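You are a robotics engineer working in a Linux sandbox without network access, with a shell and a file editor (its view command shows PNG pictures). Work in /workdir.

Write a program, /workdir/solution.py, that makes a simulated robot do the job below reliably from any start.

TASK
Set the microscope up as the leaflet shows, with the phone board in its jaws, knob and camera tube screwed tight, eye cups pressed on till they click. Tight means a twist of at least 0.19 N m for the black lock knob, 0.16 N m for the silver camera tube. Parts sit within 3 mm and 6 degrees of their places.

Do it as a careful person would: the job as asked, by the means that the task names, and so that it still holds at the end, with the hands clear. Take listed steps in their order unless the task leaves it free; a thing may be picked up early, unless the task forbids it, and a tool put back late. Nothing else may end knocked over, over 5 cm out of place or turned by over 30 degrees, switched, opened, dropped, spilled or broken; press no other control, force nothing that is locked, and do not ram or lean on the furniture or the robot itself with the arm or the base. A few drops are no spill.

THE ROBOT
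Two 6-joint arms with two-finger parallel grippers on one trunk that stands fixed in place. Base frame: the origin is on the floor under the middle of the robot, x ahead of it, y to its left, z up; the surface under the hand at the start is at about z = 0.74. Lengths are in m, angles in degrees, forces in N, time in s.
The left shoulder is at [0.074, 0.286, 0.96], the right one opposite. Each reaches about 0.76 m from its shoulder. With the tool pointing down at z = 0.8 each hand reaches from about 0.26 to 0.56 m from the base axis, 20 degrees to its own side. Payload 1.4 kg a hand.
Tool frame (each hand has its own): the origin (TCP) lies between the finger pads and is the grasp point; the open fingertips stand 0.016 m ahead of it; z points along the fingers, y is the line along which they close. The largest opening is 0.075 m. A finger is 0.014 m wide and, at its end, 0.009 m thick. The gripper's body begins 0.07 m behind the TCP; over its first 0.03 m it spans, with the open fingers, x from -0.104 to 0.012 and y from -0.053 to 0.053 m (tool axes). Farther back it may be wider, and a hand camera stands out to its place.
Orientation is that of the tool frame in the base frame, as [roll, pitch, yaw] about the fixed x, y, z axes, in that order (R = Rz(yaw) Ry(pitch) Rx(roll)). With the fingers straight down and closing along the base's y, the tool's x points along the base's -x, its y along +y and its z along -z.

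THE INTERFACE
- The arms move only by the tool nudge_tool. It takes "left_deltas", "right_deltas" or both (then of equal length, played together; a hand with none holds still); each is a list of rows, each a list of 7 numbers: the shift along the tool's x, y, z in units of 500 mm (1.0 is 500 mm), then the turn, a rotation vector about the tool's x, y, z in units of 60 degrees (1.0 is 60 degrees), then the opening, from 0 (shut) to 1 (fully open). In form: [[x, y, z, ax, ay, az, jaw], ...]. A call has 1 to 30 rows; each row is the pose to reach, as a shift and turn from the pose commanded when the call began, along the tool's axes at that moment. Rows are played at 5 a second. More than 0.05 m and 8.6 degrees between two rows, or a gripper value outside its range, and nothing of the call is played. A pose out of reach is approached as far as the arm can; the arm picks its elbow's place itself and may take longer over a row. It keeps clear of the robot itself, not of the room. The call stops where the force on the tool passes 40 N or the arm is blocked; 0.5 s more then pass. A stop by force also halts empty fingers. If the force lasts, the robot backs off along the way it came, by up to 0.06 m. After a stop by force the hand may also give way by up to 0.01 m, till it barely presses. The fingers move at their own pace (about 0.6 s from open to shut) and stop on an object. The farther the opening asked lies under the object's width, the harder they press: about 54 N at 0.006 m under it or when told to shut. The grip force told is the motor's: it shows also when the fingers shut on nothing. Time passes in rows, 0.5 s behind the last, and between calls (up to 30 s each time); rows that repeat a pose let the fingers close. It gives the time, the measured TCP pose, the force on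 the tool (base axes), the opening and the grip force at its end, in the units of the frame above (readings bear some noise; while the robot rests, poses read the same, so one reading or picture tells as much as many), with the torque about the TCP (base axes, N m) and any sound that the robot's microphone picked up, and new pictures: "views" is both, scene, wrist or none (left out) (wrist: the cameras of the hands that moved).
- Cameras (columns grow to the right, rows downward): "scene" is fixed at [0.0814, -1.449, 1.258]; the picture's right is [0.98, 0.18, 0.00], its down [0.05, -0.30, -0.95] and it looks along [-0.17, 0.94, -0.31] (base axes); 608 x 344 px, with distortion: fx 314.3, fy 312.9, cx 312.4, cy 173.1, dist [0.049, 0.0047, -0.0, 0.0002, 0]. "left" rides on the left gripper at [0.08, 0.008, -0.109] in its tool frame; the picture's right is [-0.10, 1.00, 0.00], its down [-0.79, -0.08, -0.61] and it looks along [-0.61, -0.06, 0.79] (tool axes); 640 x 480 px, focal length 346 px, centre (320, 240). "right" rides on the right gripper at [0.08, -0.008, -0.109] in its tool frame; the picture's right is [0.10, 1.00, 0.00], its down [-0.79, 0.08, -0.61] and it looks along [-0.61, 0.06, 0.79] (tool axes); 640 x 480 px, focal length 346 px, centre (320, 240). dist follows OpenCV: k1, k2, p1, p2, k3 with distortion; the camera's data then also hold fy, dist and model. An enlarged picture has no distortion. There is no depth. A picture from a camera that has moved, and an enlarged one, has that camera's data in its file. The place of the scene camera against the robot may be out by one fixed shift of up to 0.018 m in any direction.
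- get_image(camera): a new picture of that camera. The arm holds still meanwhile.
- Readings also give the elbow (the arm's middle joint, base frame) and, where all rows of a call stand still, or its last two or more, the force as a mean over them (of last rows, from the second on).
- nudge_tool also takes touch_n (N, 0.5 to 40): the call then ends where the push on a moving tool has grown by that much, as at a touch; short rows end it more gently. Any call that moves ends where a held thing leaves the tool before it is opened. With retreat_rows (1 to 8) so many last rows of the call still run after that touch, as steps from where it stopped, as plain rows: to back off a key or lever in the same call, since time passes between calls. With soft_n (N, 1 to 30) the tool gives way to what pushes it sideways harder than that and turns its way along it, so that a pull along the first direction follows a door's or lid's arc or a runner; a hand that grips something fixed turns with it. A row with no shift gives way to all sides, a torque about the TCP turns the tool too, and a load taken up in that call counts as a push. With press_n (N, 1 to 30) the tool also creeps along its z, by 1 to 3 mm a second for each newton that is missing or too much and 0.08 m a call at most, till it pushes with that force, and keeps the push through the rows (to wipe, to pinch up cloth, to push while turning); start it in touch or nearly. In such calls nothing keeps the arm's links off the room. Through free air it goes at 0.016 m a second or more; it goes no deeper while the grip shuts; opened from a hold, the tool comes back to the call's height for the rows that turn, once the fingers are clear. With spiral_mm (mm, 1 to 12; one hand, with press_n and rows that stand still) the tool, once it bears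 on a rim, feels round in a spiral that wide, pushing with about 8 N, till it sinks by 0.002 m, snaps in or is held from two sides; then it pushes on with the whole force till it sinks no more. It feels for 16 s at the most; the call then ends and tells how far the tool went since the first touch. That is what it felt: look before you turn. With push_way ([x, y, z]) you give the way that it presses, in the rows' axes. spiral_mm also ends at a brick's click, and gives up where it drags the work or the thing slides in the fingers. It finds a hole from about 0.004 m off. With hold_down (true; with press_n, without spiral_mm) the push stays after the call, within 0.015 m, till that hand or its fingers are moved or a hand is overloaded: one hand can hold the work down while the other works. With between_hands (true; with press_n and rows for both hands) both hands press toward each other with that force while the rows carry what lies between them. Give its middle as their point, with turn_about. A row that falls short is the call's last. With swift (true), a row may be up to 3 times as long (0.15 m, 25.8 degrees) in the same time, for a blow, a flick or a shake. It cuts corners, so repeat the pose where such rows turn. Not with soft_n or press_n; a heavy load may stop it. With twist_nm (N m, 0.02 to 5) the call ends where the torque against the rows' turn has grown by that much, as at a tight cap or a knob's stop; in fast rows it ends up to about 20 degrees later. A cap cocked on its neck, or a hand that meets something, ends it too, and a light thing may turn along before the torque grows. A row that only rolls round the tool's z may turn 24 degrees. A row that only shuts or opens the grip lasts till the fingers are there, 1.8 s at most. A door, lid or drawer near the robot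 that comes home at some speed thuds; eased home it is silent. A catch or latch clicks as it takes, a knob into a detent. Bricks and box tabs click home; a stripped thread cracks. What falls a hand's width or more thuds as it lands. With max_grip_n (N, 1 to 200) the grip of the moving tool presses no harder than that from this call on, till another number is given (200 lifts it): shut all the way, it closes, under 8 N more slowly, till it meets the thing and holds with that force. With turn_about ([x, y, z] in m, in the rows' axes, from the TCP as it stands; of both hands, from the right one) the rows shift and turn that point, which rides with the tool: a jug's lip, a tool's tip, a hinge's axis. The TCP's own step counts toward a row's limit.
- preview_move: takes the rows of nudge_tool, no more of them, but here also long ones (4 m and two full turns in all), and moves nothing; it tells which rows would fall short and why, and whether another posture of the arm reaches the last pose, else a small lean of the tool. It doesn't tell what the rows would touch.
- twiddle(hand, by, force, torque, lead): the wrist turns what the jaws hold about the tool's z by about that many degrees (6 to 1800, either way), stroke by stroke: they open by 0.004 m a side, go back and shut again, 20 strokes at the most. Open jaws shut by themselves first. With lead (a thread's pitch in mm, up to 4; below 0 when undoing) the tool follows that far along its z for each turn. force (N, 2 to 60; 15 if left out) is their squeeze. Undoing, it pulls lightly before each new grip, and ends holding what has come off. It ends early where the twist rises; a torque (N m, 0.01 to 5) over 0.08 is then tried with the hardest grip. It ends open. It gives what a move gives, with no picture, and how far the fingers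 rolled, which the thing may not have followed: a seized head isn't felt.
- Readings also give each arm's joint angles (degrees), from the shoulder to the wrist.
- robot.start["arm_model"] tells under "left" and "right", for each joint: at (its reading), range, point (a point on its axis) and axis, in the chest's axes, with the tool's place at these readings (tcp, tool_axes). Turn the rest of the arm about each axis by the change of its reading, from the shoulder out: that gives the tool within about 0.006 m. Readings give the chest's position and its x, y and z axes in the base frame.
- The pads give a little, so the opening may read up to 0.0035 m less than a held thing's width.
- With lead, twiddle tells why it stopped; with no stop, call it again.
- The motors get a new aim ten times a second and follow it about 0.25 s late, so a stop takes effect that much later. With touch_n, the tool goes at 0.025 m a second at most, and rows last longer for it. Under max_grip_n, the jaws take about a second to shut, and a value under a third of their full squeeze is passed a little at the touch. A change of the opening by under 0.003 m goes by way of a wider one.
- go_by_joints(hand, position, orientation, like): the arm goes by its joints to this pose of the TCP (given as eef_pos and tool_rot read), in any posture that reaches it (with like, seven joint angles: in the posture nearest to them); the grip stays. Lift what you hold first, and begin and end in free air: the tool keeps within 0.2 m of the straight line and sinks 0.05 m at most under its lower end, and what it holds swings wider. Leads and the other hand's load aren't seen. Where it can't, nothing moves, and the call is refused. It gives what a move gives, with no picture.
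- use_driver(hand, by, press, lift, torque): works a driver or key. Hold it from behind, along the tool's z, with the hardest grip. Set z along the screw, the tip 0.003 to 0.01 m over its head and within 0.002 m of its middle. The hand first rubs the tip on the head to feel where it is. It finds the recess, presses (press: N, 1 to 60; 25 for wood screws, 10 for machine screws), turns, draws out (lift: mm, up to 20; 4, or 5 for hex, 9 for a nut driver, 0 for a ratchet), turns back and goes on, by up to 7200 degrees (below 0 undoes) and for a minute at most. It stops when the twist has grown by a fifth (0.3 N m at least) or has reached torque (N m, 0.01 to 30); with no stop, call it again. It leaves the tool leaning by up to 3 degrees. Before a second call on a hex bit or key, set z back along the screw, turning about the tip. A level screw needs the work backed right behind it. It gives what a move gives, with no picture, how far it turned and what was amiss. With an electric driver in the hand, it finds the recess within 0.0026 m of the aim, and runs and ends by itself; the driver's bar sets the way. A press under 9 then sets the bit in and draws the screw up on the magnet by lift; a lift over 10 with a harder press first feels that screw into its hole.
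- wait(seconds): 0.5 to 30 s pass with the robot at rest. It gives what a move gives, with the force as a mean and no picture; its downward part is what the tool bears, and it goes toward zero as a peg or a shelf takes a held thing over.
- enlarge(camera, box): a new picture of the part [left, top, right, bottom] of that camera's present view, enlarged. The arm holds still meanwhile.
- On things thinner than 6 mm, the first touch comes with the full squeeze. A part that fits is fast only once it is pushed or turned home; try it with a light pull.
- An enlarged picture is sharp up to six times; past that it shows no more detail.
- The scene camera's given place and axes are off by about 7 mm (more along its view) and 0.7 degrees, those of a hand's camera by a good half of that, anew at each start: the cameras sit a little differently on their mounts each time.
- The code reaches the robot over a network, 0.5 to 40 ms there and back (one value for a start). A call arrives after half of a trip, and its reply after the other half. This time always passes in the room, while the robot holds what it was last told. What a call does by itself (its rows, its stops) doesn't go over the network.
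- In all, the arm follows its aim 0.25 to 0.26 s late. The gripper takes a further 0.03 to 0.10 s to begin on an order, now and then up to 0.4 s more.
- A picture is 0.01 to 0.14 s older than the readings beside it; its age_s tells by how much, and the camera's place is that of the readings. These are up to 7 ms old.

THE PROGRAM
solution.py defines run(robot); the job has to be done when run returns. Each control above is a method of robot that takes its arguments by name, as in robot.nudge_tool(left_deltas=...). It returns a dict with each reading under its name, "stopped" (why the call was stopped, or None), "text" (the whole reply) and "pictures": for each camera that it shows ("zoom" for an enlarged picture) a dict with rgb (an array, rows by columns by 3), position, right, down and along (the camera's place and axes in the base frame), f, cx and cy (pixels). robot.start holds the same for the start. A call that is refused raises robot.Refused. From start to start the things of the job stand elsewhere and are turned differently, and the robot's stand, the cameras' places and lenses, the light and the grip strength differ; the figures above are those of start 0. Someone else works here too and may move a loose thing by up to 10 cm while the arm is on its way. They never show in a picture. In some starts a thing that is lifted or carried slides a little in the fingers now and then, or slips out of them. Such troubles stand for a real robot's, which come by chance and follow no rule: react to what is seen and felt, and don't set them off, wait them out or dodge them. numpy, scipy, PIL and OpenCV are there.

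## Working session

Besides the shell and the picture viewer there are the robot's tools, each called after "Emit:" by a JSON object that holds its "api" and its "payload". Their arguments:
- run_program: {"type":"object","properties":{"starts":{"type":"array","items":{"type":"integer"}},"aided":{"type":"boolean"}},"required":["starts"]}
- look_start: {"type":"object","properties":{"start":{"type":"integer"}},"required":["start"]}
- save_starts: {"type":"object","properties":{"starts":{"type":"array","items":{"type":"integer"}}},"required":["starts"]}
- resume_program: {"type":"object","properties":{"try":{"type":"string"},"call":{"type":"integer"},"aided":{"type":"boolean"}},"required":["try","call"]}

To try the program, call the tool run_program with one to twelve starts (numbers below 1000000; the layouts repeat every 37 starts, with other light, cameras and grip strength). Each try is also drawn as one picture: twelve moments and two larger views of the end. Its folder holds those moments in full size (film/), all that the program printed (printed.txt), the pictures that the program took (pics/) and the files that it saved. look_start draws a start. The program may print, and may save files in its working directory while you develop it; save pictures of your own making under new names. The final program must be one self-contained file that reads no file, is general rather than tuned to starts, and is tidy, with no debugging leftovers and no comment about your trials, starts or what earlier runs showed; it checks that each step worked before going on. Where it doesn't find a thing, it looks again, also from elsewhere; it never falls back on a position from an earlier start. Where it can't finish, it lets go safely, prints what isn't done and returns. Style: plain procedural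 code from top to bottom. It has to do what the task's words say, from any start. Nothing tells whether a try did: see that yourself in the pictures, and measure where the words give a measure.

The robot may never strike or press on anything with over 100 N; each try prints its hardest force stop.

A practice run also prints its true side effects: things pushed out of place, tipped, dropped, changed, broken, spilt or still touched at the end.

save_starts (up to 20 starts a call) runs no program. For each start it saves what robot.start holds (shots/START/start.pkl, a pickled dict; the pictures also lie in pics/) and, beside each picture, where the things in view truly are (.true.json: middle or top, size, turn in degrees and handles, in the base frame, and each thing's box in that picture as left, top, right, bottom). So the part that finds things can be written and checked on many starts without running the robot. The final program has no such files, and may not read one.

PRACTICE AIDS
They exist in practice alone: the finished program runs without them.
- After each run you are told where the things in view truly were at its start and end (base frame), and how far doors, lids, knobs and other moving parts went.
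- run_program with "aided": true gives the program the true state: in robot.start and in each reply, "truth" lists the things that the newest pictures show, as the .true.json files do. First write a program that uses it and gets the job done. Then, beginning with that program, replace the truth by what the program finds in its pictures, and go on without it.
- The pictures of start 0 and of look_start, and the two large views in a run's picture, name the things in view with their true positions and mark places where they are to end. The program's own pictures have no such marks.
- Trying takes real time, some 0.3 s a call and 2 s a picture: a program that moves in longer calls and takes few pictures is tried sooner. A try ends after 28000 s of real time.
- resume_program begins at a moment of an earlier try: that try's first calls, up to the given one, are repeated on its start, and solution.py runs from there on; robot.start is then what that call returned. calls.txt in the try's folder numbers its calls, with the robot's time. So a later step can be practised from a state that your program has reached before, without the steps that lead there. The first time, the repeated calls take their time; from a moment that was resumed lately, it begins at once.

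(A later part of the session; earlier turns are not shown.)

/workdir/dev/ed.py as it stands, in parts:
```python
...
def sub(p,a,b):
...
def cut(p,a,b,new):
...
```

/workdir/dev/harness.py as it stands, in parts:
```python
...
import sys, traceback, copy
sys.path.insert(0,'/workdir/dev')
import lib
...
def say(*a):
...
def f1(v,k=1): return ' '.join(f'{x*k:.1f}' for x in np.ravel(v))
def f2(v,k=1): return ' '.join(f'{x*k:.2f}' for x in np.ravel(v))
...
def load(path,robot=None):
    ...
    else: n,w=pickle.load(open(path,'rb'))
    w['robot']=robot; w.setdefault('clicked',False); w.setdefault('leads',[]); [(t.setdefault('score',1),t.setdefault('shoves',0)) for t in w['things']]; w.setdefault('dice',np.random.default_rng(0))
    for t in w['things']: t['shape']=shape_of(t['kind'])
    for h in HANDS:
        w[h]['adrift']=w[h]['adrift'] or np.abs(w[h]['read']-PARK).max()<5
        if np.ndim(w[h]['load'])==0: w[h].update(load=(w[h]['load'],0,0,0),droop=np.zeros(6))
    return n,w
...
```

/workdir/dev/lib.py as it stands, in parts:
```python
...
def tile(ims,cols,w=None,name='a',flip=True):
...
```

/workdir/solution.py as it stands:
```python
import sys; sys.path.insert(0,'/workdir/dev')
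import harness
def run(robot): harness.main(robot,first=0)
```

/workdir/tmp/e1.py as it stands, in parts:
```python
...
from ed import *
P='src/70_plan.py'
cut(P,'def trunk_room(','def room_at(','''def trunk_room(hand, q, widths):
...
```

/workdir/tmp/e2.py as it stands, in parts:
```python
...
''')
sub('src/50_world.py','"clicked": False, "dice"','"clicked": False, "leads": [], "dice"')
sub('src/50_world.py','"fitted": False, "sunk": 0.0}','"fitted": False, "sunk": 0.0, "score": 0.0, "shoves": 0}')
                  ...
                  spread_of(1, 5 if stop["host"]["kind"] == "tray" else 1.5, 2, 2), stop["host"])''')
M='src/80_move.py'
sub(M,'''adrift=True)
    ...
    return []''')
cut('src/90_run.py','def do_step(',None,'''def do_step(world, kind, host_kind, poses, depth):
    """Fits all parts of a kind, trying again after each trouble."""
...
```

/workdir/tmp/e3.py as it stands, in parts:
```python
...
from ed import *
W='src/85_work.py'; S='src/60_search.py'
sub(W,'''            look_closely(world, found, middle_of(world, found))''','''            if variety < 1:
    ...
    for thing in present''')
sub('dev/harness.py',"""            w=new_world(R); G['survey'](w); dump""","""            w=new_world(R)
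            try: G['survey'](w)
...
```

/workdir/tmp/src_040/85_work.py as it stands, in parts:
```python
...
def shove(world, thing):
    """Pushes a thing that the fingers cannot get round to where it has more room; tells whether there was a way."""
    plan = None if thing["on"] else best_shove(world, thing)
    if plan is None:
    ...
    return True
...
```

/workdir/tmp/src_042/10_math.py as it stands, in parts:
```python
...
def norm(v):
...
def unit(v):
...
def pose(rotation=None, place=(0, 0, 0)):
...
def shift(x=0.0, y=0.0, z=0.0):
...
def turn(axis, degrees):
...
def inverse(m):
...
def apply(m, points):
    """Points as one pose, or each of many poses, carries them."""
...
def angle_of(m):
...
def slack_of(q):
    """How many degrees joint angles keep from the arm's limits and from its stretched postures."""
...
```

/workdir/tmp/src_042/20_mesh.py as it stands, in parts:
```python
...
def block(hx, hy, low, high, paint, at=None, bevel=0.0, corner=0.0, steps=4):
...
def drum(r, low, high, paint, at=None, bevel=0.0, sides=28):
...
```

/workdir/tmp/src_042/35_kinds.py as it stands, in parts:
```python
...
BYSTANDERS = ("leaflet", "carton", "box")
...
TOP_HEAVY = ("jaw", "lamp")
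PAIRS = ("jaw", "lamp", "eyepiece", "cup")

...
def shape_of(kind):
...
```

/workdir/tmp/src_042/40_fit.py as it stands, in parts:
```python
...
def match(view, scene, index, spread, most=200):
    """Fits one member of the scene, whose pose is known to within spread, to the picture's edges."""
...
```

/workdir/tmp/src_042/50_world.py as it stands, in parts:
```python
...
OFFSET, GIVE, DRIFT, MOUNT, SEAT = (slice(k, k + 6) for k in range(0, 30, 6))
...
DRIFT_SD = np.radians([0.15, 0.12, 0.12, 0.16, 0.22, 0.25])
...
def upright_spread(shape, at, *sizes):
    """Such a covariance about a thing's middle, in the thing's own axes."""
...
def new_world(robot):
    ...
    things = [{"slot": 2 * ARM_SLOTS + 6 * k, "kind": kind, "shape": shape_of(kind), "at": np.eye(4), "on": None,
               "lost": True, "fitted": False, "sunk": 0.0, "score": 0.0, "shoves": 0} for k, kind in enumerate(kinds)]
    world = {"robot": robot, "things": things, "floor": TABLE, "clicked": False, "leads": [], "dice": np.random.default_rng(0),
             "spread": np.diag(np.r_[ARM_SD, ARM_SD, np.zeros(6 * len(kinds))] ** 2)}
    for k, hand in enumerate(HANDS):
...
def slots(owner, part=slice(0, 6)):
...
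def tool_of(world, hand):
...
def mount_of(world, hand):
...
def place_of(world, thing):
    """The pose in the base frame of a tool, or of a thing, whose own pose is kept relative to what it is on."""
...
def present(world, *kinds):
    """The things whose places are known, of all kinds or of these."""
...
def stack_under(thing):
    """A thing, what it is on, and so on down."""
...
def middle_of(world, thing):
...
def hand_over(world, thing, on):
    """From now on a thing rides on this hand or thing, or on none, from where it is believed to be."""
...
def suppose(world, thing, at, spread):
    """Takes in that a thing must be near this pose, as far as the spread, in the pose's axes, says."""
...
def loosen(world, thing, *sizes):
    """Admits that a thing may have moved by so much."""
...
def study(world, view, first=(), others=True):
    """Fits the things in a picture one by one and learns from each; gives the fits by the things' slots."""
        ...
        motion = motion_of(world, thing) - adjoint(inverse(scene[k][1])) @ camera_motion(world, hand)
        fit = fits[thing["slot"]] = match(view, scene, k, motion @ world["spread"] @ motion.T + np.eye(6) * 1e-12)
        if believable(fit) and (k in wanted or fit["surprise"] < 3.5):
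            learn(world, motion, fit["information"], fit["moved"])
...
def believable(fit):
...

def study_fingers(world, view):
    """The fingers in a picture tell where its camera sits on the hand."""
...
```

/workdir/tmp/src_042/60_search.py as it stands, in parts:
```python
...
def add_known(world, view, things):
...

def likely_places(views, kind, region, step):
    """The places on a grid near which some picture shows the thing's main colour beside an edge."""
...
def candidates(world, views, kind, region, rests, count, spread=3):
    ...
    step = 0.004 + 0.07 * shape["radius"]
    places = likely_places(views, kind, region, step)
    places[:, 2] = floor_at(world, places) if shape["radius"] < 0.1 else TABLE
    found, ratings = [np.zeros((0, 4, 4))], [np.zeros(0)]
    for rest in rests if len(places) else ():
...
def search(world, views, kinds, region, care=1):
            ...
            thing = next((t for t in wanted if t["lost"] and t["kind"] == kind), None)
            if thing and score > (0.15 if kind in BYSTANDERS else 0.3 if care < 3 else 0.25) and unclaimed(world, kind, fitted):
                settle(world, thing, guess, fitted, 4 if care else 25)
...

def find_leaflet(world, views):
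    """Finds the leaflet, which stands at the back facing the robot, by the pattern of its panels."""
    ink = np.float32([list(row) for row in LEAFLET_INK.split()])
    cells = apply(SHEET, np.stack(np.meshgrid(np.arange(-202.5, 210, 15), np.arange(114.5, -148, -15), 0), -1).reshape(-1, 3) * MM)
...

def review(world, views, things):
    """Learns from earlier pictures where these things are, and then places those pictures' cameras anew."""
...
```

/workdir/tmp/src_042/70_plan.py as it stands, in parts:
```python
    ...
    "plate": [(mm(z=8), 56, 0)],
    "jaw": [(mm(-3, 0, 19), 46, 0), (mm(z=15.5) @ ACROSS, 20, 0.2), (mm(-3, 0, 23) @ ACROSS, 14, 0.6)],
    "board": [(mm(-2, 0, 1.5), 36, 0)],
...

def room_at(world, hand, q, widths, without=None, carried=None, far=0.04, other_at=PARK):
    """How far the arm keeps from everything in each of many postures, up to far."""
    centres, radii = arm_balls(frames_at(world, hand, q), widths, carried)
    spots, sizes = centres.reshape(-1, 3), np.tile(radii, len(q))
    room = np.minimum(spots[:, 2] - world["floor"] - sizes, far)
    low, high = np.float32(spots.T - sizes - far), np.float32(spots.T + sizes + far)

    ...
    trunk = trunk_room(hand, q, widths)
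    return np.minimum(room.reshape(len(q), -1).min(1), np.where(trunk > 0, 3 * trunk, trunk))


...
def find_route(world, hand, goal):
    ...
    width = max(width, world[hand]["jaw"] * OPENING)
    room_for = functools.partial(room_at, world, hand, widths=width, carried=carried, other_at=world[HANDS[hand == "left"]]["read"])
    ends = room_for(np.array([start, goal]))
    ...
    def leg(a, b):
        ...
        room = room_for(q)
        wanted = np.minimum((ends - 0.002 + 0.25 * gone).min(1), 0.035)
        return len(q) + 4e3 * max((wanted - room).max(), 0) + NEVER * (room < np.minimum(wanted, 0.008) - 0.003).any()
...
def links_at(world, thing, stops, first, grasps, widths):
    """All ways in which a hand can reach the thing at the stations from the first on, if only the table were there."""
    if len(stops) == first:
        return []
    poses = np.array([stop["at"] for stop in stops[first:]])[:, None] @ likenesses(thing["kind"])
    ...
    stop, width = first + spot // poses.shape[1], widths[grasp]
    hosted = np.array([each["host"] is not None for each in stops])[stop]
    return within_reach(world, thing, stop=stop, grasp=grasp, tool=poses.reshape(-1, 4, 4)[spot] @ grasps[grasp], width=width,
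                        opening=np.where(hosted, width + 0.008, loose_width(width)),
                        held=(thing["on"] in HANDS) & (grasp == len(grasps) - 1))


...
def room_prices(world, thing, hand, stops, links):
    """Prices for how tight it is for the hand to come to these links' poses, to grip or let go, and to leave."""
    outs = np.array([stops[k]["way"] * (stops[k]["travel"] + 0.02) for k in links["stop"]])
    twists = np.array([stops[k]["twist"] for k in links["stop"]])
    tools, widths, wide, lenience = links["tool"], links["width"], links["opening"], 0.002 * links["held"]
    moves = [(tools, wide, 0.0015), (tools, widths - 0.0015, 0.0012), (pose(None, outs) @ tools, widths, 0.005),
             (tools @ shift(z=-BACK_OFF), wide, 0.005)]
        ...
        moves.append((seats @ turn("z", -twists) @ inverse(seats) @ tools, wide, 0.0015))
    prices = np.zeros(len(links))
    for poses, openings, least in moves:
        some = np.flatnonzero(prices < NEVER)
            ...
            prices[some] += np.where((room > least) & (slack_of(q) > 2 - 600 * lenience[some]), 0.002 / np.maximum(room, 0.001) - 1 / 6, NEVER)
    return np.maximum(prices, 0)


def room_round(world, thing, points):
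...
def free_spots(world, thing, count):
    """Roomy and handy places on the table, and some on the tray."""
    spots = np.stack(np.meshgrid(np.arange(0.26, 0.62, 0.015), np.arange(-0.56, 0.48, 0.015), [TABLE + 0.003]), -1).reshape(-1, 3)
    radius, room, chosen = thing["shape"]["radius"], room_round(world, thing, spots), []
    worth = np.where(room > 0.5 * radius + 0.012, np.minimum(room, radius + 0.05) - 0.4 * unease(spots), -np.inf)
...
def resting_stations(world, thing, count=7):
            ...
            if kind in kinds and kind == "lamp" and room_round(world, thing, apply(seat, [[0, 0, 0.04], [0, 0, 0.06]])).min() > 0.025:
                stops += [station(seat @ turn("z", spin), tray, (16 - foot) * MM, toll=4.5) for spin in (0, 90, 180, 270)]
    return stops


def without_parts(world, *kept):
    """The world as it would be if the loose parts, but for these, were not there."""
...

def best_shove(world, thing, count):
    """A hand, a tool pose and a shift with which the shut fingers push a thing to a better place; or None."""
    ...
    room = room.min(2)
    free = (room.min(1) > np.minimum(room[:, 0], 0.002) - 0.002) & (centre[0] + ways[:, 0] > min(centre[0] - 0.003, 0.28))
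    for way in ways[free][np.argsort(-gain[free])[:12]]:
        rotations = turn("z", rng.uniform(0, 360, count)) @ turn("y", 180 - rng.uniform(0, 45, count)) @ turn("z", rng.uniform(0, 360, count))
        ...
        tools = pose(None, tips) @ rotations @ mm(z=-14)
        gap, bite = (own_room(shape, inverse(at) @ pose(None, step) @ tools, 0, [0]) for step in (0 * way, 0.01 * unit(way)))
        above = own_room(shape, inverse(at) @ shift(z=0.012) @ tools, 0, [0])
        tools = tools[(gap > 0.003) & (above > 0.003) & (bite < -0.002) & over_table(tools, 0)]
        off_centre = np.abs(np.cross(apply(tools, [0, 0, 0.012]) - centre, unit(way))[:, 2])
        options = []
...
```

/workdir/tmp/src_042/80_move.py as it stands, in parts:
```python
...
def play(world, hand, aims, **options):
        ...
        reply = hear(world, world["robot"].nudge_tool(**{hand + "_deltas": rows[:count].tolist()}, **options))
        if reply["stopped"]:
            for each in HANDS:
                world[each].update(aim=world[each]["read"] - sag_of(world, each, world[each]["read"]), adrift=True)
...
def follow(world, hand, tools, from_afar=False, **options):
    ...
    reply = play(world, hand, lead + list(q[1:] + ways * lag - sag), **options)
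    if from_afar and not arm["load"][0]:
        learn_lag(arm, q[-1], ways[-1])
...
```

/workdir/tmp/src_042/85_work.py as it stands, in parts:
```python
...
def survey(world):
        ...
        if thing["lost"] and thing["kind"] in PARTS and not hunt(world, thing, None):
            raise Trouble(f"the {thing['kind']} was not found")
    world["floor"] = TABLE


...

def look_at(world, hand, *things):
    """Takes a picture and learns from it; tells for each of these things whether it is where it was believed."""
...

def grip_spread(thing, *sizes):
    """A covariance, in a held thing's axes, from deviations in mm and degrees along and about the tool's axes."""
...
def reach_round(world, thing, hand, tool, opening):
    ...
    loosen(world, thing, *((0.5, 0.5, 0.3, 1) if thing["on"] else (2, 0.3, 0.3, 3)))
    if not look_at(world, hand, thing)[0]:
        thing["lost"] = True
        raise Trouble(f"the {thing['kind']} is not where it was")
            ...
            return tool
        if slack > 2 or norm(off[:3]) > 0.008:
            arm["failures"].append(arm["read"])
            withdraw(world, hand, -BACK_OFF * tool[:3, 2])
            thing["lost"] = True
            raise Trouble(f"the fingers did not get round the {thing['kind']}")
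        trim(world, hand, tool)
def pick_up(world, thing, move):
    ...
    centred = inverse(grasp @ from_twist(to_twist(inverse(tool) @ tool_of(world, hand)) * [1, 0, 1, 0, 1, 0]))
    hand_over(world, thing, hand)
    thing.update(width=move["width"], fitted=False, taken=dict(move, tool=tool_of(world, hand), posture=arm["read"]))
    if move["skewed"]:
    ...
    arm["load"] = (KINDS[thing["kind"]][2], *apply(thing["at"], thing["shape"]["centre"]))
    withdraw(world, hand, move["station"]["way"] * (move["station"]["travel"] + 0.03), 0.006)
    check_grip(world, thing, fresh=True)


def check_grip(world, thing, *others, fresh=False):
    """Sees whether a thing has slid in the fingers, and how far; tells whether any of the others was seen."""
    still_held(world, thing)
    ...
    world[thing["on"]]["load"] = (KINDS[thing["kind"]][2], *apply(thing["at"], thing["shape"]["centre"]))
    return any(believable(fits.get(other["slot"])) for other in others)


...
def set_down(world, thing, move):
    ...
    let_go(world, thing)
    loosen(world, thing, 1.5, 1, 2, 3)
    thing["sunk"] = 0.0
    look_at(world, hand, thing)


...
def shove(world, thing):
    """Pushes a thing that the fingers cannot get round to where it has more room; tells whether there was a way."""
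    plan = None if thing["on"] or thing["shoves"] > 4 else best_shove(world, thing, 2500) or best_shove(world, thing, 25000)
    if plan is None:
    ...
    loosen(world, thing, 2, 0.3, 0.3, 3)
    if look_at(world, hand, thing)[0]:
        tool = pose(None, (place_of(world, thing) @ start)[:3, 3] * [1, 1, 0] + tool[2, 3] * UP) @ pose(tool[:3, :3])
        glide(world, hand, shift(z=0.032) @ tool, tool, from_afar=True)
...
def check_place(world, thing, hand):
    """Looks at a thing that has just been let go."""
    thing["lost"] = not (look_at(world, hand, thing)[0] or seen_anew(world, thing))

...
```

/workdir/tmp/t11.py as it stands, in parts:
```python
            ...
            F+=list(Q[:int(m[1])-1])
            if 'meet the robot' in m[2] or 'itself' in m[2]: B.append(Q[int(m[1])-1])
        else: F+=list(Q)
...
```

```bash
cd /workdir && cat > tmp/t52.py <<'E'
import sys,re,glob; sys.path.insert(0,'/workdir/dev')
from harness import *
for f in sorted(glob.glob('/workdir/runs/042_start*/rec.pkl')):
    rec={r[0]:r for r in pickle.load(open(f,'rb'))}
    for l in open(f.replace('rec.pkl','log.txt')):
        m=re.match(r'\[(\d+) .*SHORT.*can: (.*)',l)
        if m and int(m[1]) in rec and ('meet the' not in l or '042_start16' in f):
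            for d in (0,1):
                if int(m[1])+d in rec:
                    n,h,A,read,load,F,Tq,width=rec[int(m[1])+d]; A=np.vstack([*A])
                    print(f[18:26],n,h[0],m[2][:70] if not d else '   next',len(A),'| A0',f1(A[0]),'| off',f1(A[-1]-read))
E
python tmp/t52.py
```

```text
start1/r 508 l row 1 (row 1: the arm can't take that pose from this posture; short by 4 | A0 56.7 64.2 79.0 -54.5 60.9 -0.8 | off 0.6 1.4 -1.4 -3.2 0.8 0.0
start1/r 509 l    next 9 | A0 55.7 61.3 81.3 -52.4 59.4 -0.8 | off -0.3 -0.4 2.0 -7.0 -0.2 0.1
start16/ 94 r row 13 (row 13: the arm would meet the robot's body; short by 0.005 m  15 | A0 -10.2 0.0 148.3 26.6 93.2 36.8 | off -0.7 3.2 0.9 -3.7 0.4 -1.0
start16/ 95 r    next 9 | A0 -10.9 8.7 150.2 16.2 94.9 36.0 | off 0.3 1.2 -0.6 -1.4 0.1 0.2
start16/ 106 r row 13 (row 13: the arm would meet the robot's body; short by 0.006 m  15 | A0 -10.3 -0.1 148.3 26.7 93.3 36.7 | off -0.5 3.1 1.1 -4.0 0.5 -0.8
start16/ 107 r    next 9 | A0 -11.1 8.8 150.0 16.5 94.8 35.8 | off -0.3 1.1 0.1 -2.2 0.2 -0.1
start16/ 118 r row 13 (row 13: the arm would meet the robot's body; short by 0.006 m  15 | A0 -10.3 -0.1 148.3 26.7 93.3 36.7 | off -0.5 3.5 0.7 -3.7 0.5 -0.7
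start16/ 119 r    next 9 | A0 -11.1 8.3 150.5 16.2 94.7 35.6 | off 0.0 0.8 0.1 -2.1 0.2 0.1
start16/ 309 r row 27 (row 27: the arm would meet the robot's body; short by 0.009 m  27 | A0 -60.1 -36.3 134.9 22.8 90.9 0.9 | off 1.7 1.7 -0.9 1.1 0.8 0.7
start16/ 310 r    next 2 | A0 65.4 35.9 102.4 52.1 101.6 28.5 | off 1.7 1.6 -0.8 0.9 0.8 0.7
start16/ 579 r row 1 (row 1: the arm can't take that pose from this posture; short by 4 | A0 27.2 18.6 95.2 66.9 90.2 49.6 | off -0.3 -1.4 0.8 -0.7 0.8 2.1
start16/ 610 r row 1 (row 1: the arm can't take that pose from this posture; short by 4 | A0 27.3 18.5 95.1 66.9 90.1 49.5 | off -0.4 -1.2 0.6 -0.6 0.5 1.7
start16/ 628 r row 1 (row 1: the arm can't take that pose from this posture; short by 4 | A0 27.2 18.6 95.2 67.0 90.2 49.5 | off -0.4 -2.5 2.3 -1.4 1.1 4.6
start16/ 665 r row 1 (row 1: the arm can't take that pose from this posture; short by 4 | A0 27.2 18.5 95.2 67.0 90.2 49.6 | off -0.4 -1.6 1.1 -0.8 0.7 2.0
start3/r 1708 l row 1 (row 1: the arm can't take that pose from this posture; short by 4 | A0 68.7 20.0 90.7 59.6 114.8 -83.0 | off -1.0 2.0 1.2 -0.2 -1.4 0.0
start3/r 1709 l    next 10 | A0 69.4 18.4 89.7 60.1 115.9 -82.6 | off -0.7 2.2 -6.7 5.8 -0.7 0.6
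start3/r 1732 l row 1 (row 1: the arm can't take that pose from this posture; short by 4 | A0 73.9 31.9 78.7 61.9 123.3 -92.5 | off -1.0 2.1 1.1 0.1 -2.2 0.1
start3/r 1733 l    next 10 | A0 74.6 30.2 77.8 62.3 124.8 -92.2 | off -0.6 4.3 -8.4 7.7 -1.3 0.8
```

```bash
cd /workdir && python - <<'E'
import re,glob,collections
out=collections.defaultdict(list)
for f in sorted(glob.glob('runs/042_start*/log.txt')):
    L=open(f).read().split('\n'); kind=None
    for i,l in enumerate(L):
        m=re.search(r'MOVE (\w+) \(',l)
        if m: kind=m[1]
        m=re.search(r'follow ([\d.]+) off\(world\) (\S+) (\S+) (\S+)',l)
        if m and re.search(r'jaws [\d.]+ [2-6]\d',L[i-1]) and 'grip' in L[i+1]: out[kind].append((round(float(m[4])),round(float(m[1]))))
for k,v in out.items(): print(k,len(v),sorted(v)[:5],sorted(v)[len(v)//2])
E
python dev/lg.py 042_start7 504 512 | cut -c1-200; python - <<'E'
import sys; sys.path.insert(0,'/workdir/dev')
from harness import *
for r in pickle.load(open('/workdir/runs/042_start7/rec.pkl','rb')):
    if 506<r[0]<513: A=np.vstack([*r[2]]); print(r[0],len(A),'A0',f1(A[0]),'A1',f1(A[-1]),'read',f1(r[3]),f2(r[4]),f1(r[5]))
E
sed -n 1,60p src/10_math.py
```

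```text
lamp 205 [(-8, 41), (-7, 30), (-7, 30), (-7, 30), (-6, 30)] (-2, 30)
plate 10 [(-3, 30), (-3, 30), (-2, 30), (-2, 30), (-2, 30)] (-2, 30)
jaw 26 [(-7, 30), (-7, 30), (-6, 30), (-6, 30), (-5, 30)] (-4, 30)
board 7 [(-4, 30), (-3, 30), (-2, 30), (-2, 30), (-2, 30)] (-2, 30)
eyepiece 10 [(-8, 30), (-8, 30), (-7, 30), (-6, 30), (-6, 30)] (-4, 30)
column 9 [(-28, 30), (-8, 30), (-8, 30), (-7, 30), (-6, 30)] (-6, 30)
sleeve 5 [(-6, 30), (-4, 30), (-3, 30), (-3, 30), (0, 30)] (-3, 30)
arm 4 [(-9, 30), (-8, 30), (-6, 30), (-6, 30)] (-6, 30)
knob 4 [(-4, 30), (-4, 30), (-3, 30), (-1, 30)] (-3, 30)
body 6 [(-17, 30), (-5, 74), (-3, 30), (-2, 30), (-2, 30)] (-2, 30)
tube 4 [(-4, 30), (-3, 30), (-2, 30), (-1, 30)] (-2, 30)
camera 4 [(-8, 30), (-6, 30), (-4, 30), (-4, 30)] (-4, 30)
cup 11 [(-8, 30), (-7, 30), (-5, 30), (-5, 30), (-4, 30)] (-4, 30)
504 look cup 0.84/0.7 [-0.0 -1.2 -0.3 | -0.0 0.2 0.2] err 35.4 -209.7 21.8
504 MOVE column (right, (1.7), 622.2 77.1 rest 0, tilt, 52, 29.4 68.8 37.9 24.5 78.4 -9.4)
506 look column 0.85/1.4 [1.8 -0.5 -0.6 | 0.0 -0.0 1.2] err -1.4 22.3 -0.9
507 follow 37.0 off(world) -0.3 -1.4 -1.6 ang 0.4 F -10.0 -6.0 -0.3 | trim -0.1 -2.2 -1.0 | jaws 29.6 59.3
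510 follow 30.0 off(world) -2.8 -2.8 -28.1 ang 2.2 F -4.4 -1.9 -3.9 | grip (0.82, slid, 3.0)
511 look column 0.79/1.5 [0.8 -1.7 -0.4 | -0.2 -0.4 -0.1] err 0.2 23.5 -0.7
511 MOVE column (right, (0.64), goal, tilt, 52, 22.3 25.7 110.6 -3.6 107.8 13.0)
507 15 A0 28.0 54.8 58.7 16.6 76.1 -11.5 A1 29.9 70.8 36.4 25.7 78.3 -9.6 read 29.3 69.3 37.4 25.2 77.5 -10.0 0.00 0.00 0.00 0.00 -10.0 -6.0 -0.3
508 2 A0 29.3 69.3 37.4 24.2 77.4 -10.0 A1 29.3 69.3 37.4 24.0 77.5 -10.0 read 29.3 68.9 37.9 24.8 77.5 -10.0 0.00 0.00 0.00 0.00 -5.1 -2.7 -0.5
509 4 A0 29.3 69.3 37.4 24.0 77.5 -10.0 A1 29.3 69.3 37.4 24.0 77.5 -10.0 read 29.3 68.8 38.2 24.6 77.5 -10.0 0.00 0.00 0.00 0.00 -5.0 -1.6 0.3
510 10 A0 29.3 68.2 37.1 23.9 77.4 -10.0 A1 29.3 69.5 29.5 30.5 77.2 -10.0 read 29.2 70.5 33.1 30.2 77.5 -9.9 0.24 0.04 0.00 0.03 -4.4 -1.9 -3.9
511 2 A0 29.3 69.5 29.5 30.5 77.2 -10.0 A1 29.3 69.5 29.5 30.5 77.2 -10.0 read 29.2 70.4 33.2 30.3 77.5 -9.9 0.24 0.04 0.00 0.03 -3.8 -3.4 -2.7
512 15 A0 28.7 66.6 35.5 27.3 78.8 -8.7 A1 22.3 19.3 104.6 4.0 108.1 12.9 read 22.5 19.0 104.8 7.9 106.9 12.4 0.24 0.04 0.00 0.03 -0.6 0.3 0.0
import functools
import itertools

import cv2
import numpy as np
from scipy.spatial import ConvexHull
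from scipy.spatial.transform import Rotation

# ----------------------------------------------------------------------------------------------
# Poses (4 x 4 matrices, metres) and the arms' kinematics (degrees)
# ----------------------------------------------------------------------------------------------

MM = 0.001
TABLE = 0.74
UP = np.array([0.0, 0.0, 1.0])
HANDS = ("left", "right")
SIDE = {"left": 1, "right": -1}
JOINT_LOW = np.array([-100.0, -87.8, 26.0, -87.8, 17.0, -117.8])
JOINT_HIGH = np.array([100.0, 117.8, 174.8, 87.8, 163.0, 117.8])
UPPER_ARM, FOREARM, WRIST_LINK = 0.264, np.array([0.245, 0.0, 0.06]), 0.074
WRIST_TO_TCP = np.array([0.1663, 0.0, -0.044])
NO_LOAD = (0.0, 0.0, 0.0, 0.0)


def norm(v):
    return np.sqrt(np.einsum("...i,...i", v, v))


def unit(v):
    v = np.asarray(v, float)
    return v / np.maximum(norm(v), 1e-12)[..., None]


def pose(rotation=None, place=(0, 0, 0)):
    place = np.asarray(place, float)
    m = np.zeros(np.broadcast_shapes(place.shape[:-1], np.shape(rotation)[:-2]) + (4, 4))
    m[..., :3, :3] = np.eye(3) if rotation is None else rotation
    m[..., :3, 3] = place
    m[..., 3, 3] = 1
    return m


def shift(x=0.0, y=0.0, z=0.0):
    return pose(None, np.stack(np.broadcast_arrays(x, y, z), -1))


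def mm(x=0.0, y=0.0, z=0.0):
    return shift(x * MM, y * MM, z * MM)


def crosser(v):
    return np.array([[0, -v[2], v[1]], [v[2], 0, -v[0]], [-v[1], v[0], 0]])


def turn(axis, degrees):
    k = crosser(np.eye(3)["xyz".index(axis)] if isinstance(axis, str) else unit(axis))
    a = np.radians(degrees)[..., None, None]
    return pose(np.eye(3) + np.sin(a) * k + (1 - np.cos(a)) * (k @ k))
```

```bash
cd /workdir && cat dev/ed.py && cat > tmp/e4.py <<'E'
import sys; sys.path.insert(0,'/workdir/dev')
from ed import *
W,S,P,M,K,R=('src/50_world.py','src/60_search.py','src/70_plan.py','src/80_move.py','src/85_work.py','src/90_run.py')
# ---- world
sub(W,'''"score": 0.0, "shoves": 0} for k''','''"score": 0.0, "shoves": 0, "left at": []} for k''')
sub(W,'''"floor": TABLE, "clicked": False, "leads": [], "dice": np.random.default_rng(0),
''','''"floor": TABLE, "edge": (0.0, 0.0), "right end": 0.0,
             "clicked": False, "leads": [], "dice": np.random.default_rng(0),
''')
sub(W,'''        fit = fits[thing["slot"]] = match(view, scene, k, motion @ world["spread"] @ motion.T + np.eye(6) * 1e-12)
        if believable(fit) and''','''        spread = motion @ world["spread"] @ motion.T + np.eye(6) * 1e-12
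        fit = match(view, scene, k, spread)
        if others and k in wanted and belied(fit) and thing["on"] not in HANDS:
            wider = match(view, scene, k, 9 * spread)
            if believable(wider) and wider["fit"] > max(0.55, fit["fit"] + 0.1):
                fit, drift = wider, slots(world[hand], DRIFT)
                world["spread"][drift, drift] += np.diag(3 * DRIFT_SD ** 2)
                loosen(world, thing, *((0.5, 0.5, 0.5, 0.5) if thing["on"] else (5, 0.1, 0.1, 4)))
        fits[thing["slot"]] = fit
        if believable(fit) and''')
sub(W,'''def study_fingers(''','''def belied(fit):
    """Whether enough of a thing's place shows to tell that it is not there."""
    return fit is not None and fit["length"] > 50 and not believable(fit)


def study_fingers(''')
# ---- search
sub(S,'''def likely_places(views''','''def table_room(world, points):
    """How far points are beyond the table's near edge."""
    return points[..., 0] - world["edge"][0] - world["edge"][1] * points[..., 1]


def likely_places(views''')
sub(S,'''    places = likely_places(views, kind, region, step)
''','''    places = likely_places(views, kind, region, step)
    places = places[table_room(world, places) > 0]
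''')
sub(S,'''            if thing and score > (0.15 if kind in BYSTANDERS else 0.3 if care < 3 else 0.25) and unclaimed(world, kind, fitted):''',
'''            enough = 0.15 if kind in BYSTANDERS else 0.3 if care < 3 else 0.4 if kind in PALE else 0.25
            if thing and score > enough and unclaimed(world, kind, fitted):''')
sub('src/35_kinds.py','''PAIRS = (''','''PALE = ("plate", "column")
PAIRS = (''')
sub(S,'''def review(world''','''def find_table_edge(world, views):
    """Finds the table's near edge, the longest straight step from dark to light: its x at y = 0, and its slope."""
    xs, ys = np.arange(0, 0.42, 0.004), np.arange(-0.6, 0.6, 0.02)
    cells, steps, counts = np.stack(np.meshgrid(xs, ys, TABLE), -1)[:, :, 0], 0.0, 0.5
    for view in views:
        add_known(world, view, present(world))
        x, y, z = np.moveaxis(apply(inverse(view["camera"]), cells), -1, 0)
        pixels = half_pixels(view, x, y, z)
        light = np.log(cv2.pyrDown(view["rgb"]).min(2) + np.float32(20)).take(pixels)
        seen = (view["depth"].take(pixels) > z) & (z > 0.05)
        seen = seen[:, 2:] & seen[:, :-2]
        steps, counts = steps + seen * np.clip(light[:, 2:] - light[:, :-2], -0.15, 0.15), counts + seen
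    lines = np.stack(np.meshgrid(np.arange(0.05, 0.4, 0.002), np.arange(-0.2, 0.2, 0.005)), -1).reshape(-1, 2)
    columns = np.clip(np.round((lines[:, :1] + lines[:, 1:] * ys) / 0.004).astype(int) - 1, 0, len(xs) - 3)
    world["edge"] = lines[(steps / counts)[np.arange(len(ys)), columns].sum(1).argmax()]


def review(world''')
# ---- plan
sub(P,'''TRUNK = [block(125, 415, 0, 845, "black"), drum(35, 835, 1700, "black", mm(-30))] + \\
    [drum(42, 835, 990, "black", mm(48, y)) for y in (300, -300)]''','''TRUNK = [block(132, 422, 0, 852, "black"), drum(42, 835, 1700, "black", mm(-30))] + \\
    [drum(57, 835, 1015, "black", mm(48, y)) for y in (300, -300)]''')
sub(P,'''    "jaw": [(mm(-3, 0, 19), 46, 0), ''','''    "jaw": [(mm(-3, 0, 19), 46, 0), (mm(3, 0, 20), 46, 0.4), ''')
sub(P,'''def room_at(world, hand, q, widths, without=None, carried=None, far=0.04, other_at=PARK):
    """How far the arm keeps from everything in each of many postures, up to far."""
    centres, radii = arm_balls(frames_at(world, hand, q), widths, carried)
    spots, sizes = centres.reshape(-1, 3), np.tile(radii, len(q))
    room = np.minimum(spots[:, 2] - world["floor"] - sizes, far)
''','''def rooms_at(world, hand, q, widths, without=None, carried=None, far=0.04, other_at=PARK):
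    """How far, in each of many postures, the arm keeps from the things, from the lowest height allowed and from the trunk."""
    centres, radii = arm_balls(frames_at(world, hand, q), widths, carried)
    spots, sizes = centres.reshape(-1, 3), np.tile(radii, len(q))
    room = np.full(len(spots), far)
''')
sub(P,'''    return np.minimum(room.reshape(len(q), -1).min(1), np.where(trunk > 0, 3 * trunk, trunk))
''','''    return np.c_[room.reshape(len(q), -1).min(1), (centres[..., 2] - radii).min(1) - world["floor"], np.where(trunk > 0, 3 * trunk, trunk)]


def room_at(*where, **options):
    return rooms_at(*where, **options).min(1)
''')
sub(P,'''functools.partial(room_at, world''','''functools.partial(rooms_at, world''')
sub(P,'''        wanted = np.minimum((ends - 0.002 + 0.25 * gone).min(1), 0.035)''','''        wanted = np.minimum((ends - 0.002 + 0.25 * gone[..., None]).min(1), 0.035)''')
sub(P,'''    hosted = np.array([each["host"] is not None for each in stops])[stop]
    return within_reach(world, thing, stop=stop, grasp=grasp, tool=poses.reshape(-1, 4, 4)[spot] @ grasps[grasp], width=width,
''','''    hosted = np.array([each["host"] is not None for each in stops])[stop]
    feet = inverse(grasps @ mount_of(world, "left"))[grasp, :3, 3]
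    return within_reach(world, thing, stop=stop, grasp=grasp, tool=poses.reshape(-1, 4, 4)[spot] @ grasps[grasp], width=width,
                        price=4.0 * hosted * (np.abs(feet[:, 1]) > 0.6 * feet[:, 2]),
''')
sub(P,'''    """All ways in which a hand can reach the thing at the stations from the first on, if only the table were there."""''',
'''    """All ways in which a hand can reach the thing at the stations from the first on, if only the table were there.

    Where it has to go into something, it costs more if its foot is out of the camera's sight."""''')
sub(P,'''    """Prices for how tight it is for the hand to come to these links' poses, to grip or let go, and to leave."""''',
'''    """Prices for how tight it is for the hand to come to these links' poses, to grip or let go, and to leave.

    What is still ahead needs room to spare, since the thing will not lie just as planned."""''')
sub(P,'''links["opening"], 0.002 * links["held"]
''','''links["opening"], 0.002 * links["held"] + 0.0005 * (links["stop"] == 0)
''')
sub(P,'''    prices = np.zeros(len(links))
    for poses, openings, least in moves:''','''    prices, narrow = np.zeros(len(links)), np.zeros(len(links), bool)
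    for poses, openings, least in moves:''')
sub(P,'''NEVER)
    return np.maximum(prices, 0)
''','''NEVER)
            narrow[some] |= (room < least + 0.001) | (slack_of(q) < 4.5)
    return np.maximum(prices, 0) + 4 * narrow * (lenience == 0)
''')
sub(P,'''np.arange(-0.56, 0.48, 0.015), [TABLE + 0.003]), -1).reshape(-1, 3)
''','''np.arange(world["right end"], 0.48, 0.015), [TABLE + 0.003]), -1).reshape(-1, 3)
    spots = spots[table_room(world, spots) > min(thing["shape"]["radius"], 0.045) + 0.025]
''')
sub(P,'''for spin in (0, 90, 180, 270)]
    return stops
''','''for spin in (0, 90, 180, 270)]
    for stop, before in itertools.product(stops, thing["left at"]):
        stop["toll"] += 4 * (norm(stop["at"][:3, 3] - before[:3, 3]) < 0.03 and angle_of(inverse(before) @ stop["at"]) < 20)
    return stops
''')
sub(P,'''(centre[0] + ways[:, 0] > min(centre[0] - 0.003, 0.28))
''','''(centre[1] + ways[:, 1] > min(centre[1], world["right end"])) & \\
        (table_room(world, centre + ways) > min(table_room(world, centre), 0.05)) & (centre[0] + ways[:, 0] > min(centre[0] - 0.003, 0.28))
''')
sub(P,'''        gap, bite = (own_room(shape, inverse(at) @ pose(None, step) @ tools, 0, [0]) for step in (0 * way, 0.01 * unit(way)))
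        above = own_room(shape, inverse(at) @ shift(z=0.012) @ tools, 0, [0])
        tools = tools[(gap > 0.003) & (above > 0.003) & (bite < -0.002) & over_table(tools, 0)]
''','''        tools = tools[over_table(tools, 0)]
        tools = tools[np.any([(slack_of(q := reading_for(world, hand, tools)) > 3) & (trunk_room(hand, q, 0.0) > 0) for hand in HANDS], 0)][:2500]
        if not len(tools):
            continue
        gap, bite, above = (own_room(shape, inverse(at) @ pose(None, step) @ tools, 0, [0]) for step in (0 * way, 0.01 * unit(way), 0.012 * UP))
        tools = tools[(gap > 0.003) & (above > 0.003) & (bite < -0.002)]
''')
sub(P,'''def best_shove(world, thing, count):''','''def best_shove(world, thing, count=12000):''')
sub(K,'''best_shove(world, thing, 2500) or best_shove(world, thing, 25000)''','''best_shove(world, thing)''')
# ---- move
sub(M,'''        if reply["stopped"]:
            for each in HANDS:''','''        if reply["stopped"] or "robot's body" in reply["text"]:
            for each in HANDS:''')
sub(M,'''    if from_afar and not arm["load"][0]:''','''    if from_afar and not arm["load"][0] and not arm["adrift"]:''')
# ---- work
sub(K,'''    find_leaflet(world, views)
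''','''    find_leaflet(world, views)
    find_table_edge(world, views)
''')
sub(K,'''            raise Trouble(f"the {thing['kind']} was not found")
    world["floor"] = TABLE
''','''            raise Trouble(f"the {thing['kind']} was not found")
    world.update({"floor": TABLE, "right end": min(middle_of(world, thing)[1] for thing in present(world)) - 0.01})
''')
cut(K,'def look_at(world','def grip_spread(','''def look_at(world, hand, thing):
    """Takes a picture and learns from it; gives the fit of this thing."""
    return study(world, take_view(world, hand), [thing]).get(thing["slot"])


''')
sub(K,'''    if not look_at(world, hand, thing)[0]:
        thing["lost"] = True''','''    if belied(look_at(world, hand, thing)):
        thing["lost"] = True''')
sub(K,'''        if slack > 2 or norm(off[:3]) > 0.008:
            arm["failures"].append(arm["read"])
            withdraw(world, hand, -BACK_OFF * tool[:3, 2])
            thing["lost"] = True
''','''        if slack > 2 or norm(off[:3]) > 0.008 or arm["adrift"]:
            arm["failures"].append(reading_for(world, hand, tool))
            thing["lost"] = not arm["adrift"]
            withdraw(world, hand, -BACK_OFF * tool[:3, 2])
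''')
sub(K,'''    hand_over(world, thing, hand)
    thing.update(width''','''    tray = next((tray for tray in present(world, "tray") if thing["sunk"] > 0.002 and (thing["on"] or tray) is tray), None)
    hand_over(world, thing, hand)
    thing.update(width''')
sub(K,'''    withdraw(world, hand, move["station"]["way"] * (move["station"]["travel"] + 0.03), 0.006)
    check_grip(world, thing, fresh=True)

''','''    if tray:
        return pull_out(world, thing, tray)
    withdraw(world, hand, move["station"]["way"] * (move["station"]["travel"] + 0.03), 0.006)
    return check_grip(world, thing, fresh=True)


def pull_out(world, thing, tray):
    """Draws a held thing out of its hole, leaning toward the middle of the light tray, which might else hang on it."""
    hand, start, foot = thing["on"], tool_of(world, thing["on"]), place_of(world, thing)[:3, 3]
    axis = np.cross(UP, middle_of(world, tray) - foot)
    for lean in (2, 4, -2):
        tool = pose(None, foot) @ turn(axis, lean * min(norm(axis) / 0.05, 1)) @ pose(None, -foot) @ start
        follow(world, hand, np.vstack([[start], shift(z=np.arange(0.001, thing["sunk"] + 0.034, 0.005)) @ tool]))
        loosen(world, tray, 1.5, 0.05, 0.05, 1)
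        if check_grip(world, thing, tray, fresh=True):
            return
        glide(world, hand, tool_of(world, hand), start)
    let_go(world, thing)
    thing["lost"] = tray["lost"] = True
    raise Trouble(f"the {thing['kind']} sticks in the tray")

''')
sub(K,'''tells whether any of the others was seen."""''','''tells whether the others may be where they are believed."""''')
sub(K,'''    return any(believable(fits.get(other["slot"])) for other in others)
''','''    fits = [fits.get(other["slot"]) for other in others]
    return any(map(believable, fits)) or not any(map(belied, fits))
''')
sub(K,'''    arm["failures"].append(arm["read"])
    return False
''','''    arm["failures"].append(arm["read"])
    stack_under(host)[-1]["lost"] = True
    return False
''')
sub(K,'''    loosen(world, thing, 1.5, 1, 2, 3)
    thing["sunk"] = 0.0
    look_at(world, hand, thing)
''','''    loosen(world, thing, 1.5, 3, 4, 3)
    suppose(world, thing, seat, upright_spread(thing["shape"], seat, 30, 0.3, 0.6, 30))
    thing["left at"] = thing["left at"] + [seat]
    thing.update(sunk=0.0, lost=belied(look_at(world, hand, thing)))
''')
sub(K,'''    if look_at(world, hand, thing)[0]:
        tool = pose''','''    if not belied(look_at(world, hand, thing)):
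        tool = pose''')
sub(K,'''not (look_at(world, hand, thing)[0] or seen_anew''','''not (believable(look_at(world, hand, thing)) or seen_anew''')
sub('dev/harness.py','''t.setdefault('shoves',0))''','''t.setdefault('shoves',0),t.setdefault('left at',[]))''')
sub('dev/harness.py','''    for t in w['things']: t['shape']=shape_of(t['kind'])
    for h in HANDS:''','''    for t in w['things']: t['shape']=shape_of(t['kind'])
    if 'edge' not in w:
        w['edge']=(min(apply(place_of(w,t),t['shape']['points'])[:,0].min() for t in present(w))-.008,0); w['right end']=min(middle_of(w,t)[1] for t in present(w))-.01
    for h in HANDS:''')
sub('dev/harness.py','''lambda r,w,t,n:say('SHOVE\'''','''lambda r,w,t:say('SHOVE\'''')
E
python tmp/e4.py && cat dev/sim.py
```

```text
import os,sys
def sub(p,a,b):
    p=os.path.join('/workdir',p); s=open(p).read()
    if s.count(a)<1: print('NOT FOUND',p,a[:70]); sys.exit(1)
    open(p,'w').write(s.replace(a,b))
def cut(p,a,b,new):
    p=os.path.join('/workdir',p); s=open(p).read(); i=s.index(a); j=s.index(b,i+1) if b else len(s)
    open(p,'w').write(s[:i]+new+s[j:])
"""sim.py STATE.. : kinematic dry run of all steps (no pictures, no physics)"""
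import sys; sys.path.insert(0,'/workdir/dev')
from harness import *
import harness
def install(seed=0,verbose=False):
    rng=np.random.default_rng(seed); S={'rows':0,'calls':0,'log':[],'want':0.,'strokes':0,'picks':0}
    G['SOFTNESS']=np.zeros(6); G['lag_of']=lambda w,h,q:np.zeros(6); G['learn_lag']=lambda *a:None; G['learn_droop']=lambda *a:None
    def note(*a):
        S['log'].append(' '.join(map(str,a)))
        if verbose: print(*a,flush=True)
    def play(w,h,aims,**o):
        aims=np.vstack([*aims]); S['rows']+=len(aims); S['calls']+=1
        if (aims<JOINT_LOW-[50,0,20,0,15,0]).any() or (aims>JOINT_HIGH+[50,0,0,0,15,0]).any(): note('LIMIT',sys._getframe(2).f_code.co_name,f1(aims[slack_of(aims).argmin()]))
        w[h]['aim']=w[h]['read']=aims[-1]
        w[h]['width']=max(w[h]['jaw']*OPENING,S['want'] if w[h]['jaw']==0 else 0)
        return {'stopped':None}
    def jump(w,h,q): w[h].update(aim=q,read=q,adrift=False)
    G['play']=play; G['jump']=jump; G['press']=lambda w,*a:w.update(clicked=True)
    G['take_view']=lambda w,h:None
    def jiggle(w,t,a,b): 
        m=pose(None,middle_of(w,t)); t['at']=m@shift(*rng.normal(0,a*MM,2))@turn('z',rng.normal(0,b))@inverse(m)@t['at']
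    def look_at(w,h,*things):
        for t in things:
            if not t['on']: jiggle(w,t,.7,1)
        return [True]*len(things)
    G['look_at']=look_at
    def check_grip(w,t,*o,fresh=False):
        if fresh: t['at']=mm(rng.normal(0,.8),0,rng.normal(0,.8))@turn('y',rng.normal(0,1))@t['at']
        return True
    G['check_grip']=check_grip
    def rr(w,t,h,tool,opening): S['want']=GRIPS[t['kind']][0][1]*MM if t['kind'] in THREADS else S['want']
    wrap('reach_round',None,rr)
    def pp(w,t,m):
        S['want']=m['width']
        if m['skewed']: note('skew',f1(angle_of(inverse(m['square'])@m['tool'])))
    wrap('pick_up',None,pp)
    def a_set(r,w,t,*a):
        t['at']=shift(z=floor_at(w,t['at'][None,:3,3])[0]-apply(t['at'],t['shape']['points'])[:,2].min())@t['at']
    wrap('set_down',a_set)
    def twist_on(w,h,r,seat): S['strokes']+=1; return float(S['strokes']%3==0 or sys._getframe(1).f_code.co_name=='tighten')
    G['twist_on']=twist_on
    def fa(w,t):
        if np.allclose(t['at'],np.eye(4)): raise Trouble('no way: unknown')
        t['lost']=False; jiggle(w,t,2,15)
    G['find_again']=fa
    def a_move(r,w,t,g,*a,**k):
        if verbose: sys.stdout.write(' '.join(map(str,(' MOVE',t['kind'],r and (r['hand'],round(float(r['price']),1),'goal' if any(r['station'] is x for x in g) else f1(r['station']['at'][:2,3],1e3),'tilt',round(float(angle_between(r['tool'][:3,2],-UP))),'rest',round(float(angle_between(r['station']['at'][:3,2],UP)))),f'{time.time()-S["t"]:.1f}s\n'))).replace("'",''))
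    wrap('next_move',a_move,lambda *a,**k:S.update(t=time.time()))
    wrap('pick_up',lambda *a:S.update(picks=S['picks']+1))
    wrap('shove',lambda r,w,t:note('SHOVE' if r else 'noshove',t['kind'],f1(middle_of(w,t)[:2],1e3))); wrap('change_seats',lambda r,*a:r and note('SWAP')); wrap('release',None,lambda *a:note('RELEASE'))
    wrap('put_aside',None,lambda w,t,*a:note('ASIDE',t['kind']))
    wrap('best_stroke',lambda r,w,t,*a:len(r[1])<20 and note('stroke',len(r[1]),'t%d'%angle_between(r[1][0][:3,2],-UP)))
    import builtins
    G['print']=lambda *a:note(str(a[0])[14:34])
    return S
def dry(w,S,steps=range(99),keep=None):
    out=[]
    for i,step in enumerate(STEPS):
        n=S['picks']; S['log'].clear(); t0=time.time()
        if keep and steps==range(99): dump(w,f'/workdir/tmp/{keep}_{i}')
        if i in steps:
            try: G['do_step'](w,*step)
            except Trouble as e: S['log'].append('FAILED'); dump(w,f'/workdir/tmp/{keep}_f{i}')
        for t in [t for t in w['things'] if t['kind']==step[0] and not t['fitted']]:
            host,seat=free_seats(w,*step[:3])[0]
            if step[0] in THREADS: seat=seat@mm(z=-THREADS[step[0]][1])
            put_thing(w,t,seat,spread_of(.1,.1,.1,.1),host); t['fitted']=True
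            for h in HANDS: w[h].update(read=PARK,aim=PARK,load=NO_LOAD,jaw=1.,width=OPENING)
        extra=S['picks']-n-1-(step[0] in PAIRS); dt=time.time()-t0
        if i in steps and (extra or S['log'] or dt>8): out.append(f"{step[0]}{'+%d'%extra if extra>0 else ''}{' %.0fs'%dt if dt>8 else ''}{' '+str(list(dict.fromkeys(S['log']))) if S['log'] else ''}".replace("'",''))
    return out
if __name__=='__main__':
    a=sys.argv[1:]; v=a[0]=='-v'; a=a[v:]; steps=range(99)
    if a[0].startswith('-s'): steps=eval('['+a[0][2:]+']'); a=a[1:]
    S=install(int(os.environ.get('SEED',0)),v)
    for run in a:
        w=load(f'/workdir/tmp/w{run}.pkl' if run.isdigit() else f'/workdir/runs/{run}/s0.pkl' if '.' not in run else run)[1]; t0=time.time(); S['rows']=S['calls']=0
        for h in HANDS: w[h]['aim']=w[h]['read']
        out=dry(w,S,steps,keep='dry'+run.split('start')[-1] if '.' not in run else None)
        print(run.split('start')[-1],f"{time.time()-t0:.0f}s rows {S['rows']} calls {S['calls']}:",'; '.join(out),flush=True)
```

```bash
cd /workdir && python - <<'E'
import sys; sys.path.insert(0,'/workdir/dev')
from ed import *
sub('src/85_work.py','thing.update(sunk=0.0, lost=belied','thing.update(sunk=move["station"]["travel"], lost=belied')
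sub('dev/sim.py',"        return [True]*len(things)","        return {'fit':1,'surprise':0,'length':100}")
E
cat dev/ev.py; python dev/ev.py 042_start3 042_start8 042_start16 2>&1 | cut -c1-250; ls runs/042_start8 | grep -v "^v[0-9]\|^s[0-9]\|search"; (python dev/sim.py 0 1 3 4 5 6 7 8 9 10 > tmp/simA.txt 2>&1 &) ; (python dev/sim.py 11 12 13 14 15 16 17 18 19 > tmp/simB.txt 2>&1 &)
```

```text
"""ev.py RUN.. : survey result against truth"""
import sys; sys.path.insert(0,'/workdir/dev')
from harness import *
import lay,glob
def truths(run):
    s=int(run.split('start')[1])%37
    T=list(lay.things(s)) if s<20 else []
    for t in pickle.load(open(f'/workdir/runs/{run}/truth.pkl','rb')).values():
        if not any(u['name']==t['name'] and norm(np.array(u['centre'])-t['centre'])<.02 for u in T): T.append(t)
    return T
NAME2=dict(NAME,**{'label feeder':'box','microscope carton':'carton','board stand':'stand'})
def aligned(w,T):
    P=[(middle_of(w,t)[:2],np.array(u['centre'][:2])) for t in present(w) for u in T if NAME2.get(u['name'])==t['kind'] and t['kind'] not in BYSTANDERS and norm(middle_of(w,t)-u['centre'])<.04]
    a,b=(np.array(v)@[1,1j] for v in zip(*P)); r=((a-a.mean())*np.conj(b-b.mean())).sum(); r/=abs(r)
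    out=[]
    for u in T:
        z=(complex(*u['centre'][:2])-b.mean())*r+a.mean()
        out.append(dict(u,kind=NAME2.get(u['name']),centre=np.array([z.real,z.imag,u['centre'][2]]),yaw=u['yaw']+np.degrees(np.angle(r))+180*(u['name']=='brown board jaw')))
    return out
def load_search(run):
    views,w=pickle.load(open(sorted(glob.glob(f'/workdir/runs/{run}/search*.pkl'),key=os.path.getmtime)[0],'rb'))
    for t in w['things']: t['shape']=shape_of(t['kind'])
    for v in views: v['tones']=cv2.GaussianBlur(tones_of(v['rgb'].astype(np.float32)),(0,0),.7)
    return views,w
def report(w,T):
    out=[]; T=aligned(w,T)
    for t in w['things']:
        if t['lost']: out.append('LOST '+t['kind']); continue
        U=[u for u in T if NAME2.get(u['name'])==t['kind']]
        if not U: continue
        u=min(U,key=lambda u:norm(middle_of(w,t)-u['centre'])); d=middle_of(w,t)-u['centre']
        n=KINDS[t['kind']][1] if t['kind'] not in('carton','tray') else 2
        dy=(heading(t['at'])-u['yaw']+180/n)%(360/n)-180/n
        tilt=angle_between(t['at'][:3,2],UP)
        if norm(d)>(.008 if not u['tilt'] else .03) or abs(tilt-u['tilt'])>6 or (abs(dy)>6 and n<=2 and not u['tilt']): out.append(f"{t['kind']}{'?' if len(U)<1+(t['kind'] in PAIRS) and norm(d)>.04 else ''} d {f1(d,1e3)} dyaw {dy:.0f} tilt {tilt:.0f}/{u['tilt']} at {f1(middle_of(w,t)[:2],1e3)}")
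    return '; '.join(out)
if __name__=='__main__':
    for run in sys.argv[1:]:
        run=run.rstrip('/').split('/')[-1]
        try: n,w=load(f'/workdir/runs/{run}/s0.pkl')
        except FileNotFoundError: print(run,'no state'); continue
        print(run,report(w,truths(run)))
042_start3 cup d -95.0 192.7 0.4 dyaw -3 tilt 0/0 at 497.2 419.8
Traceback (most recent call last):
  File "/workdir/dev/ev.py", line 42, in <module>
    print(run,report(w,truths(run)))
              ~~~~~~^^^^^^^^^^^^^^^
  File "/workdir/dev/ev.py", line 26, in report
    out=[]; T=aligned(w,T)
              ~~~~~~~^^^^^
  File "/workdir/dev/ev.py", line 18, in aligned
    out.append(dict(u,kind=NAME2.get(u['name']),centre=np.array([z.real,z.imag,u['centre'][2]]),yaw=u['yaw']+np.degrees(np.angle(r))+180*(u['name']=='brown board jaw')))
                                                                                                    ~^^^^^^^
KeyError: 'yaw'
calls.txt
film
film.png
log.txt
pics
printed.txt
rec.pkl
solution.py
truth.pkl
```

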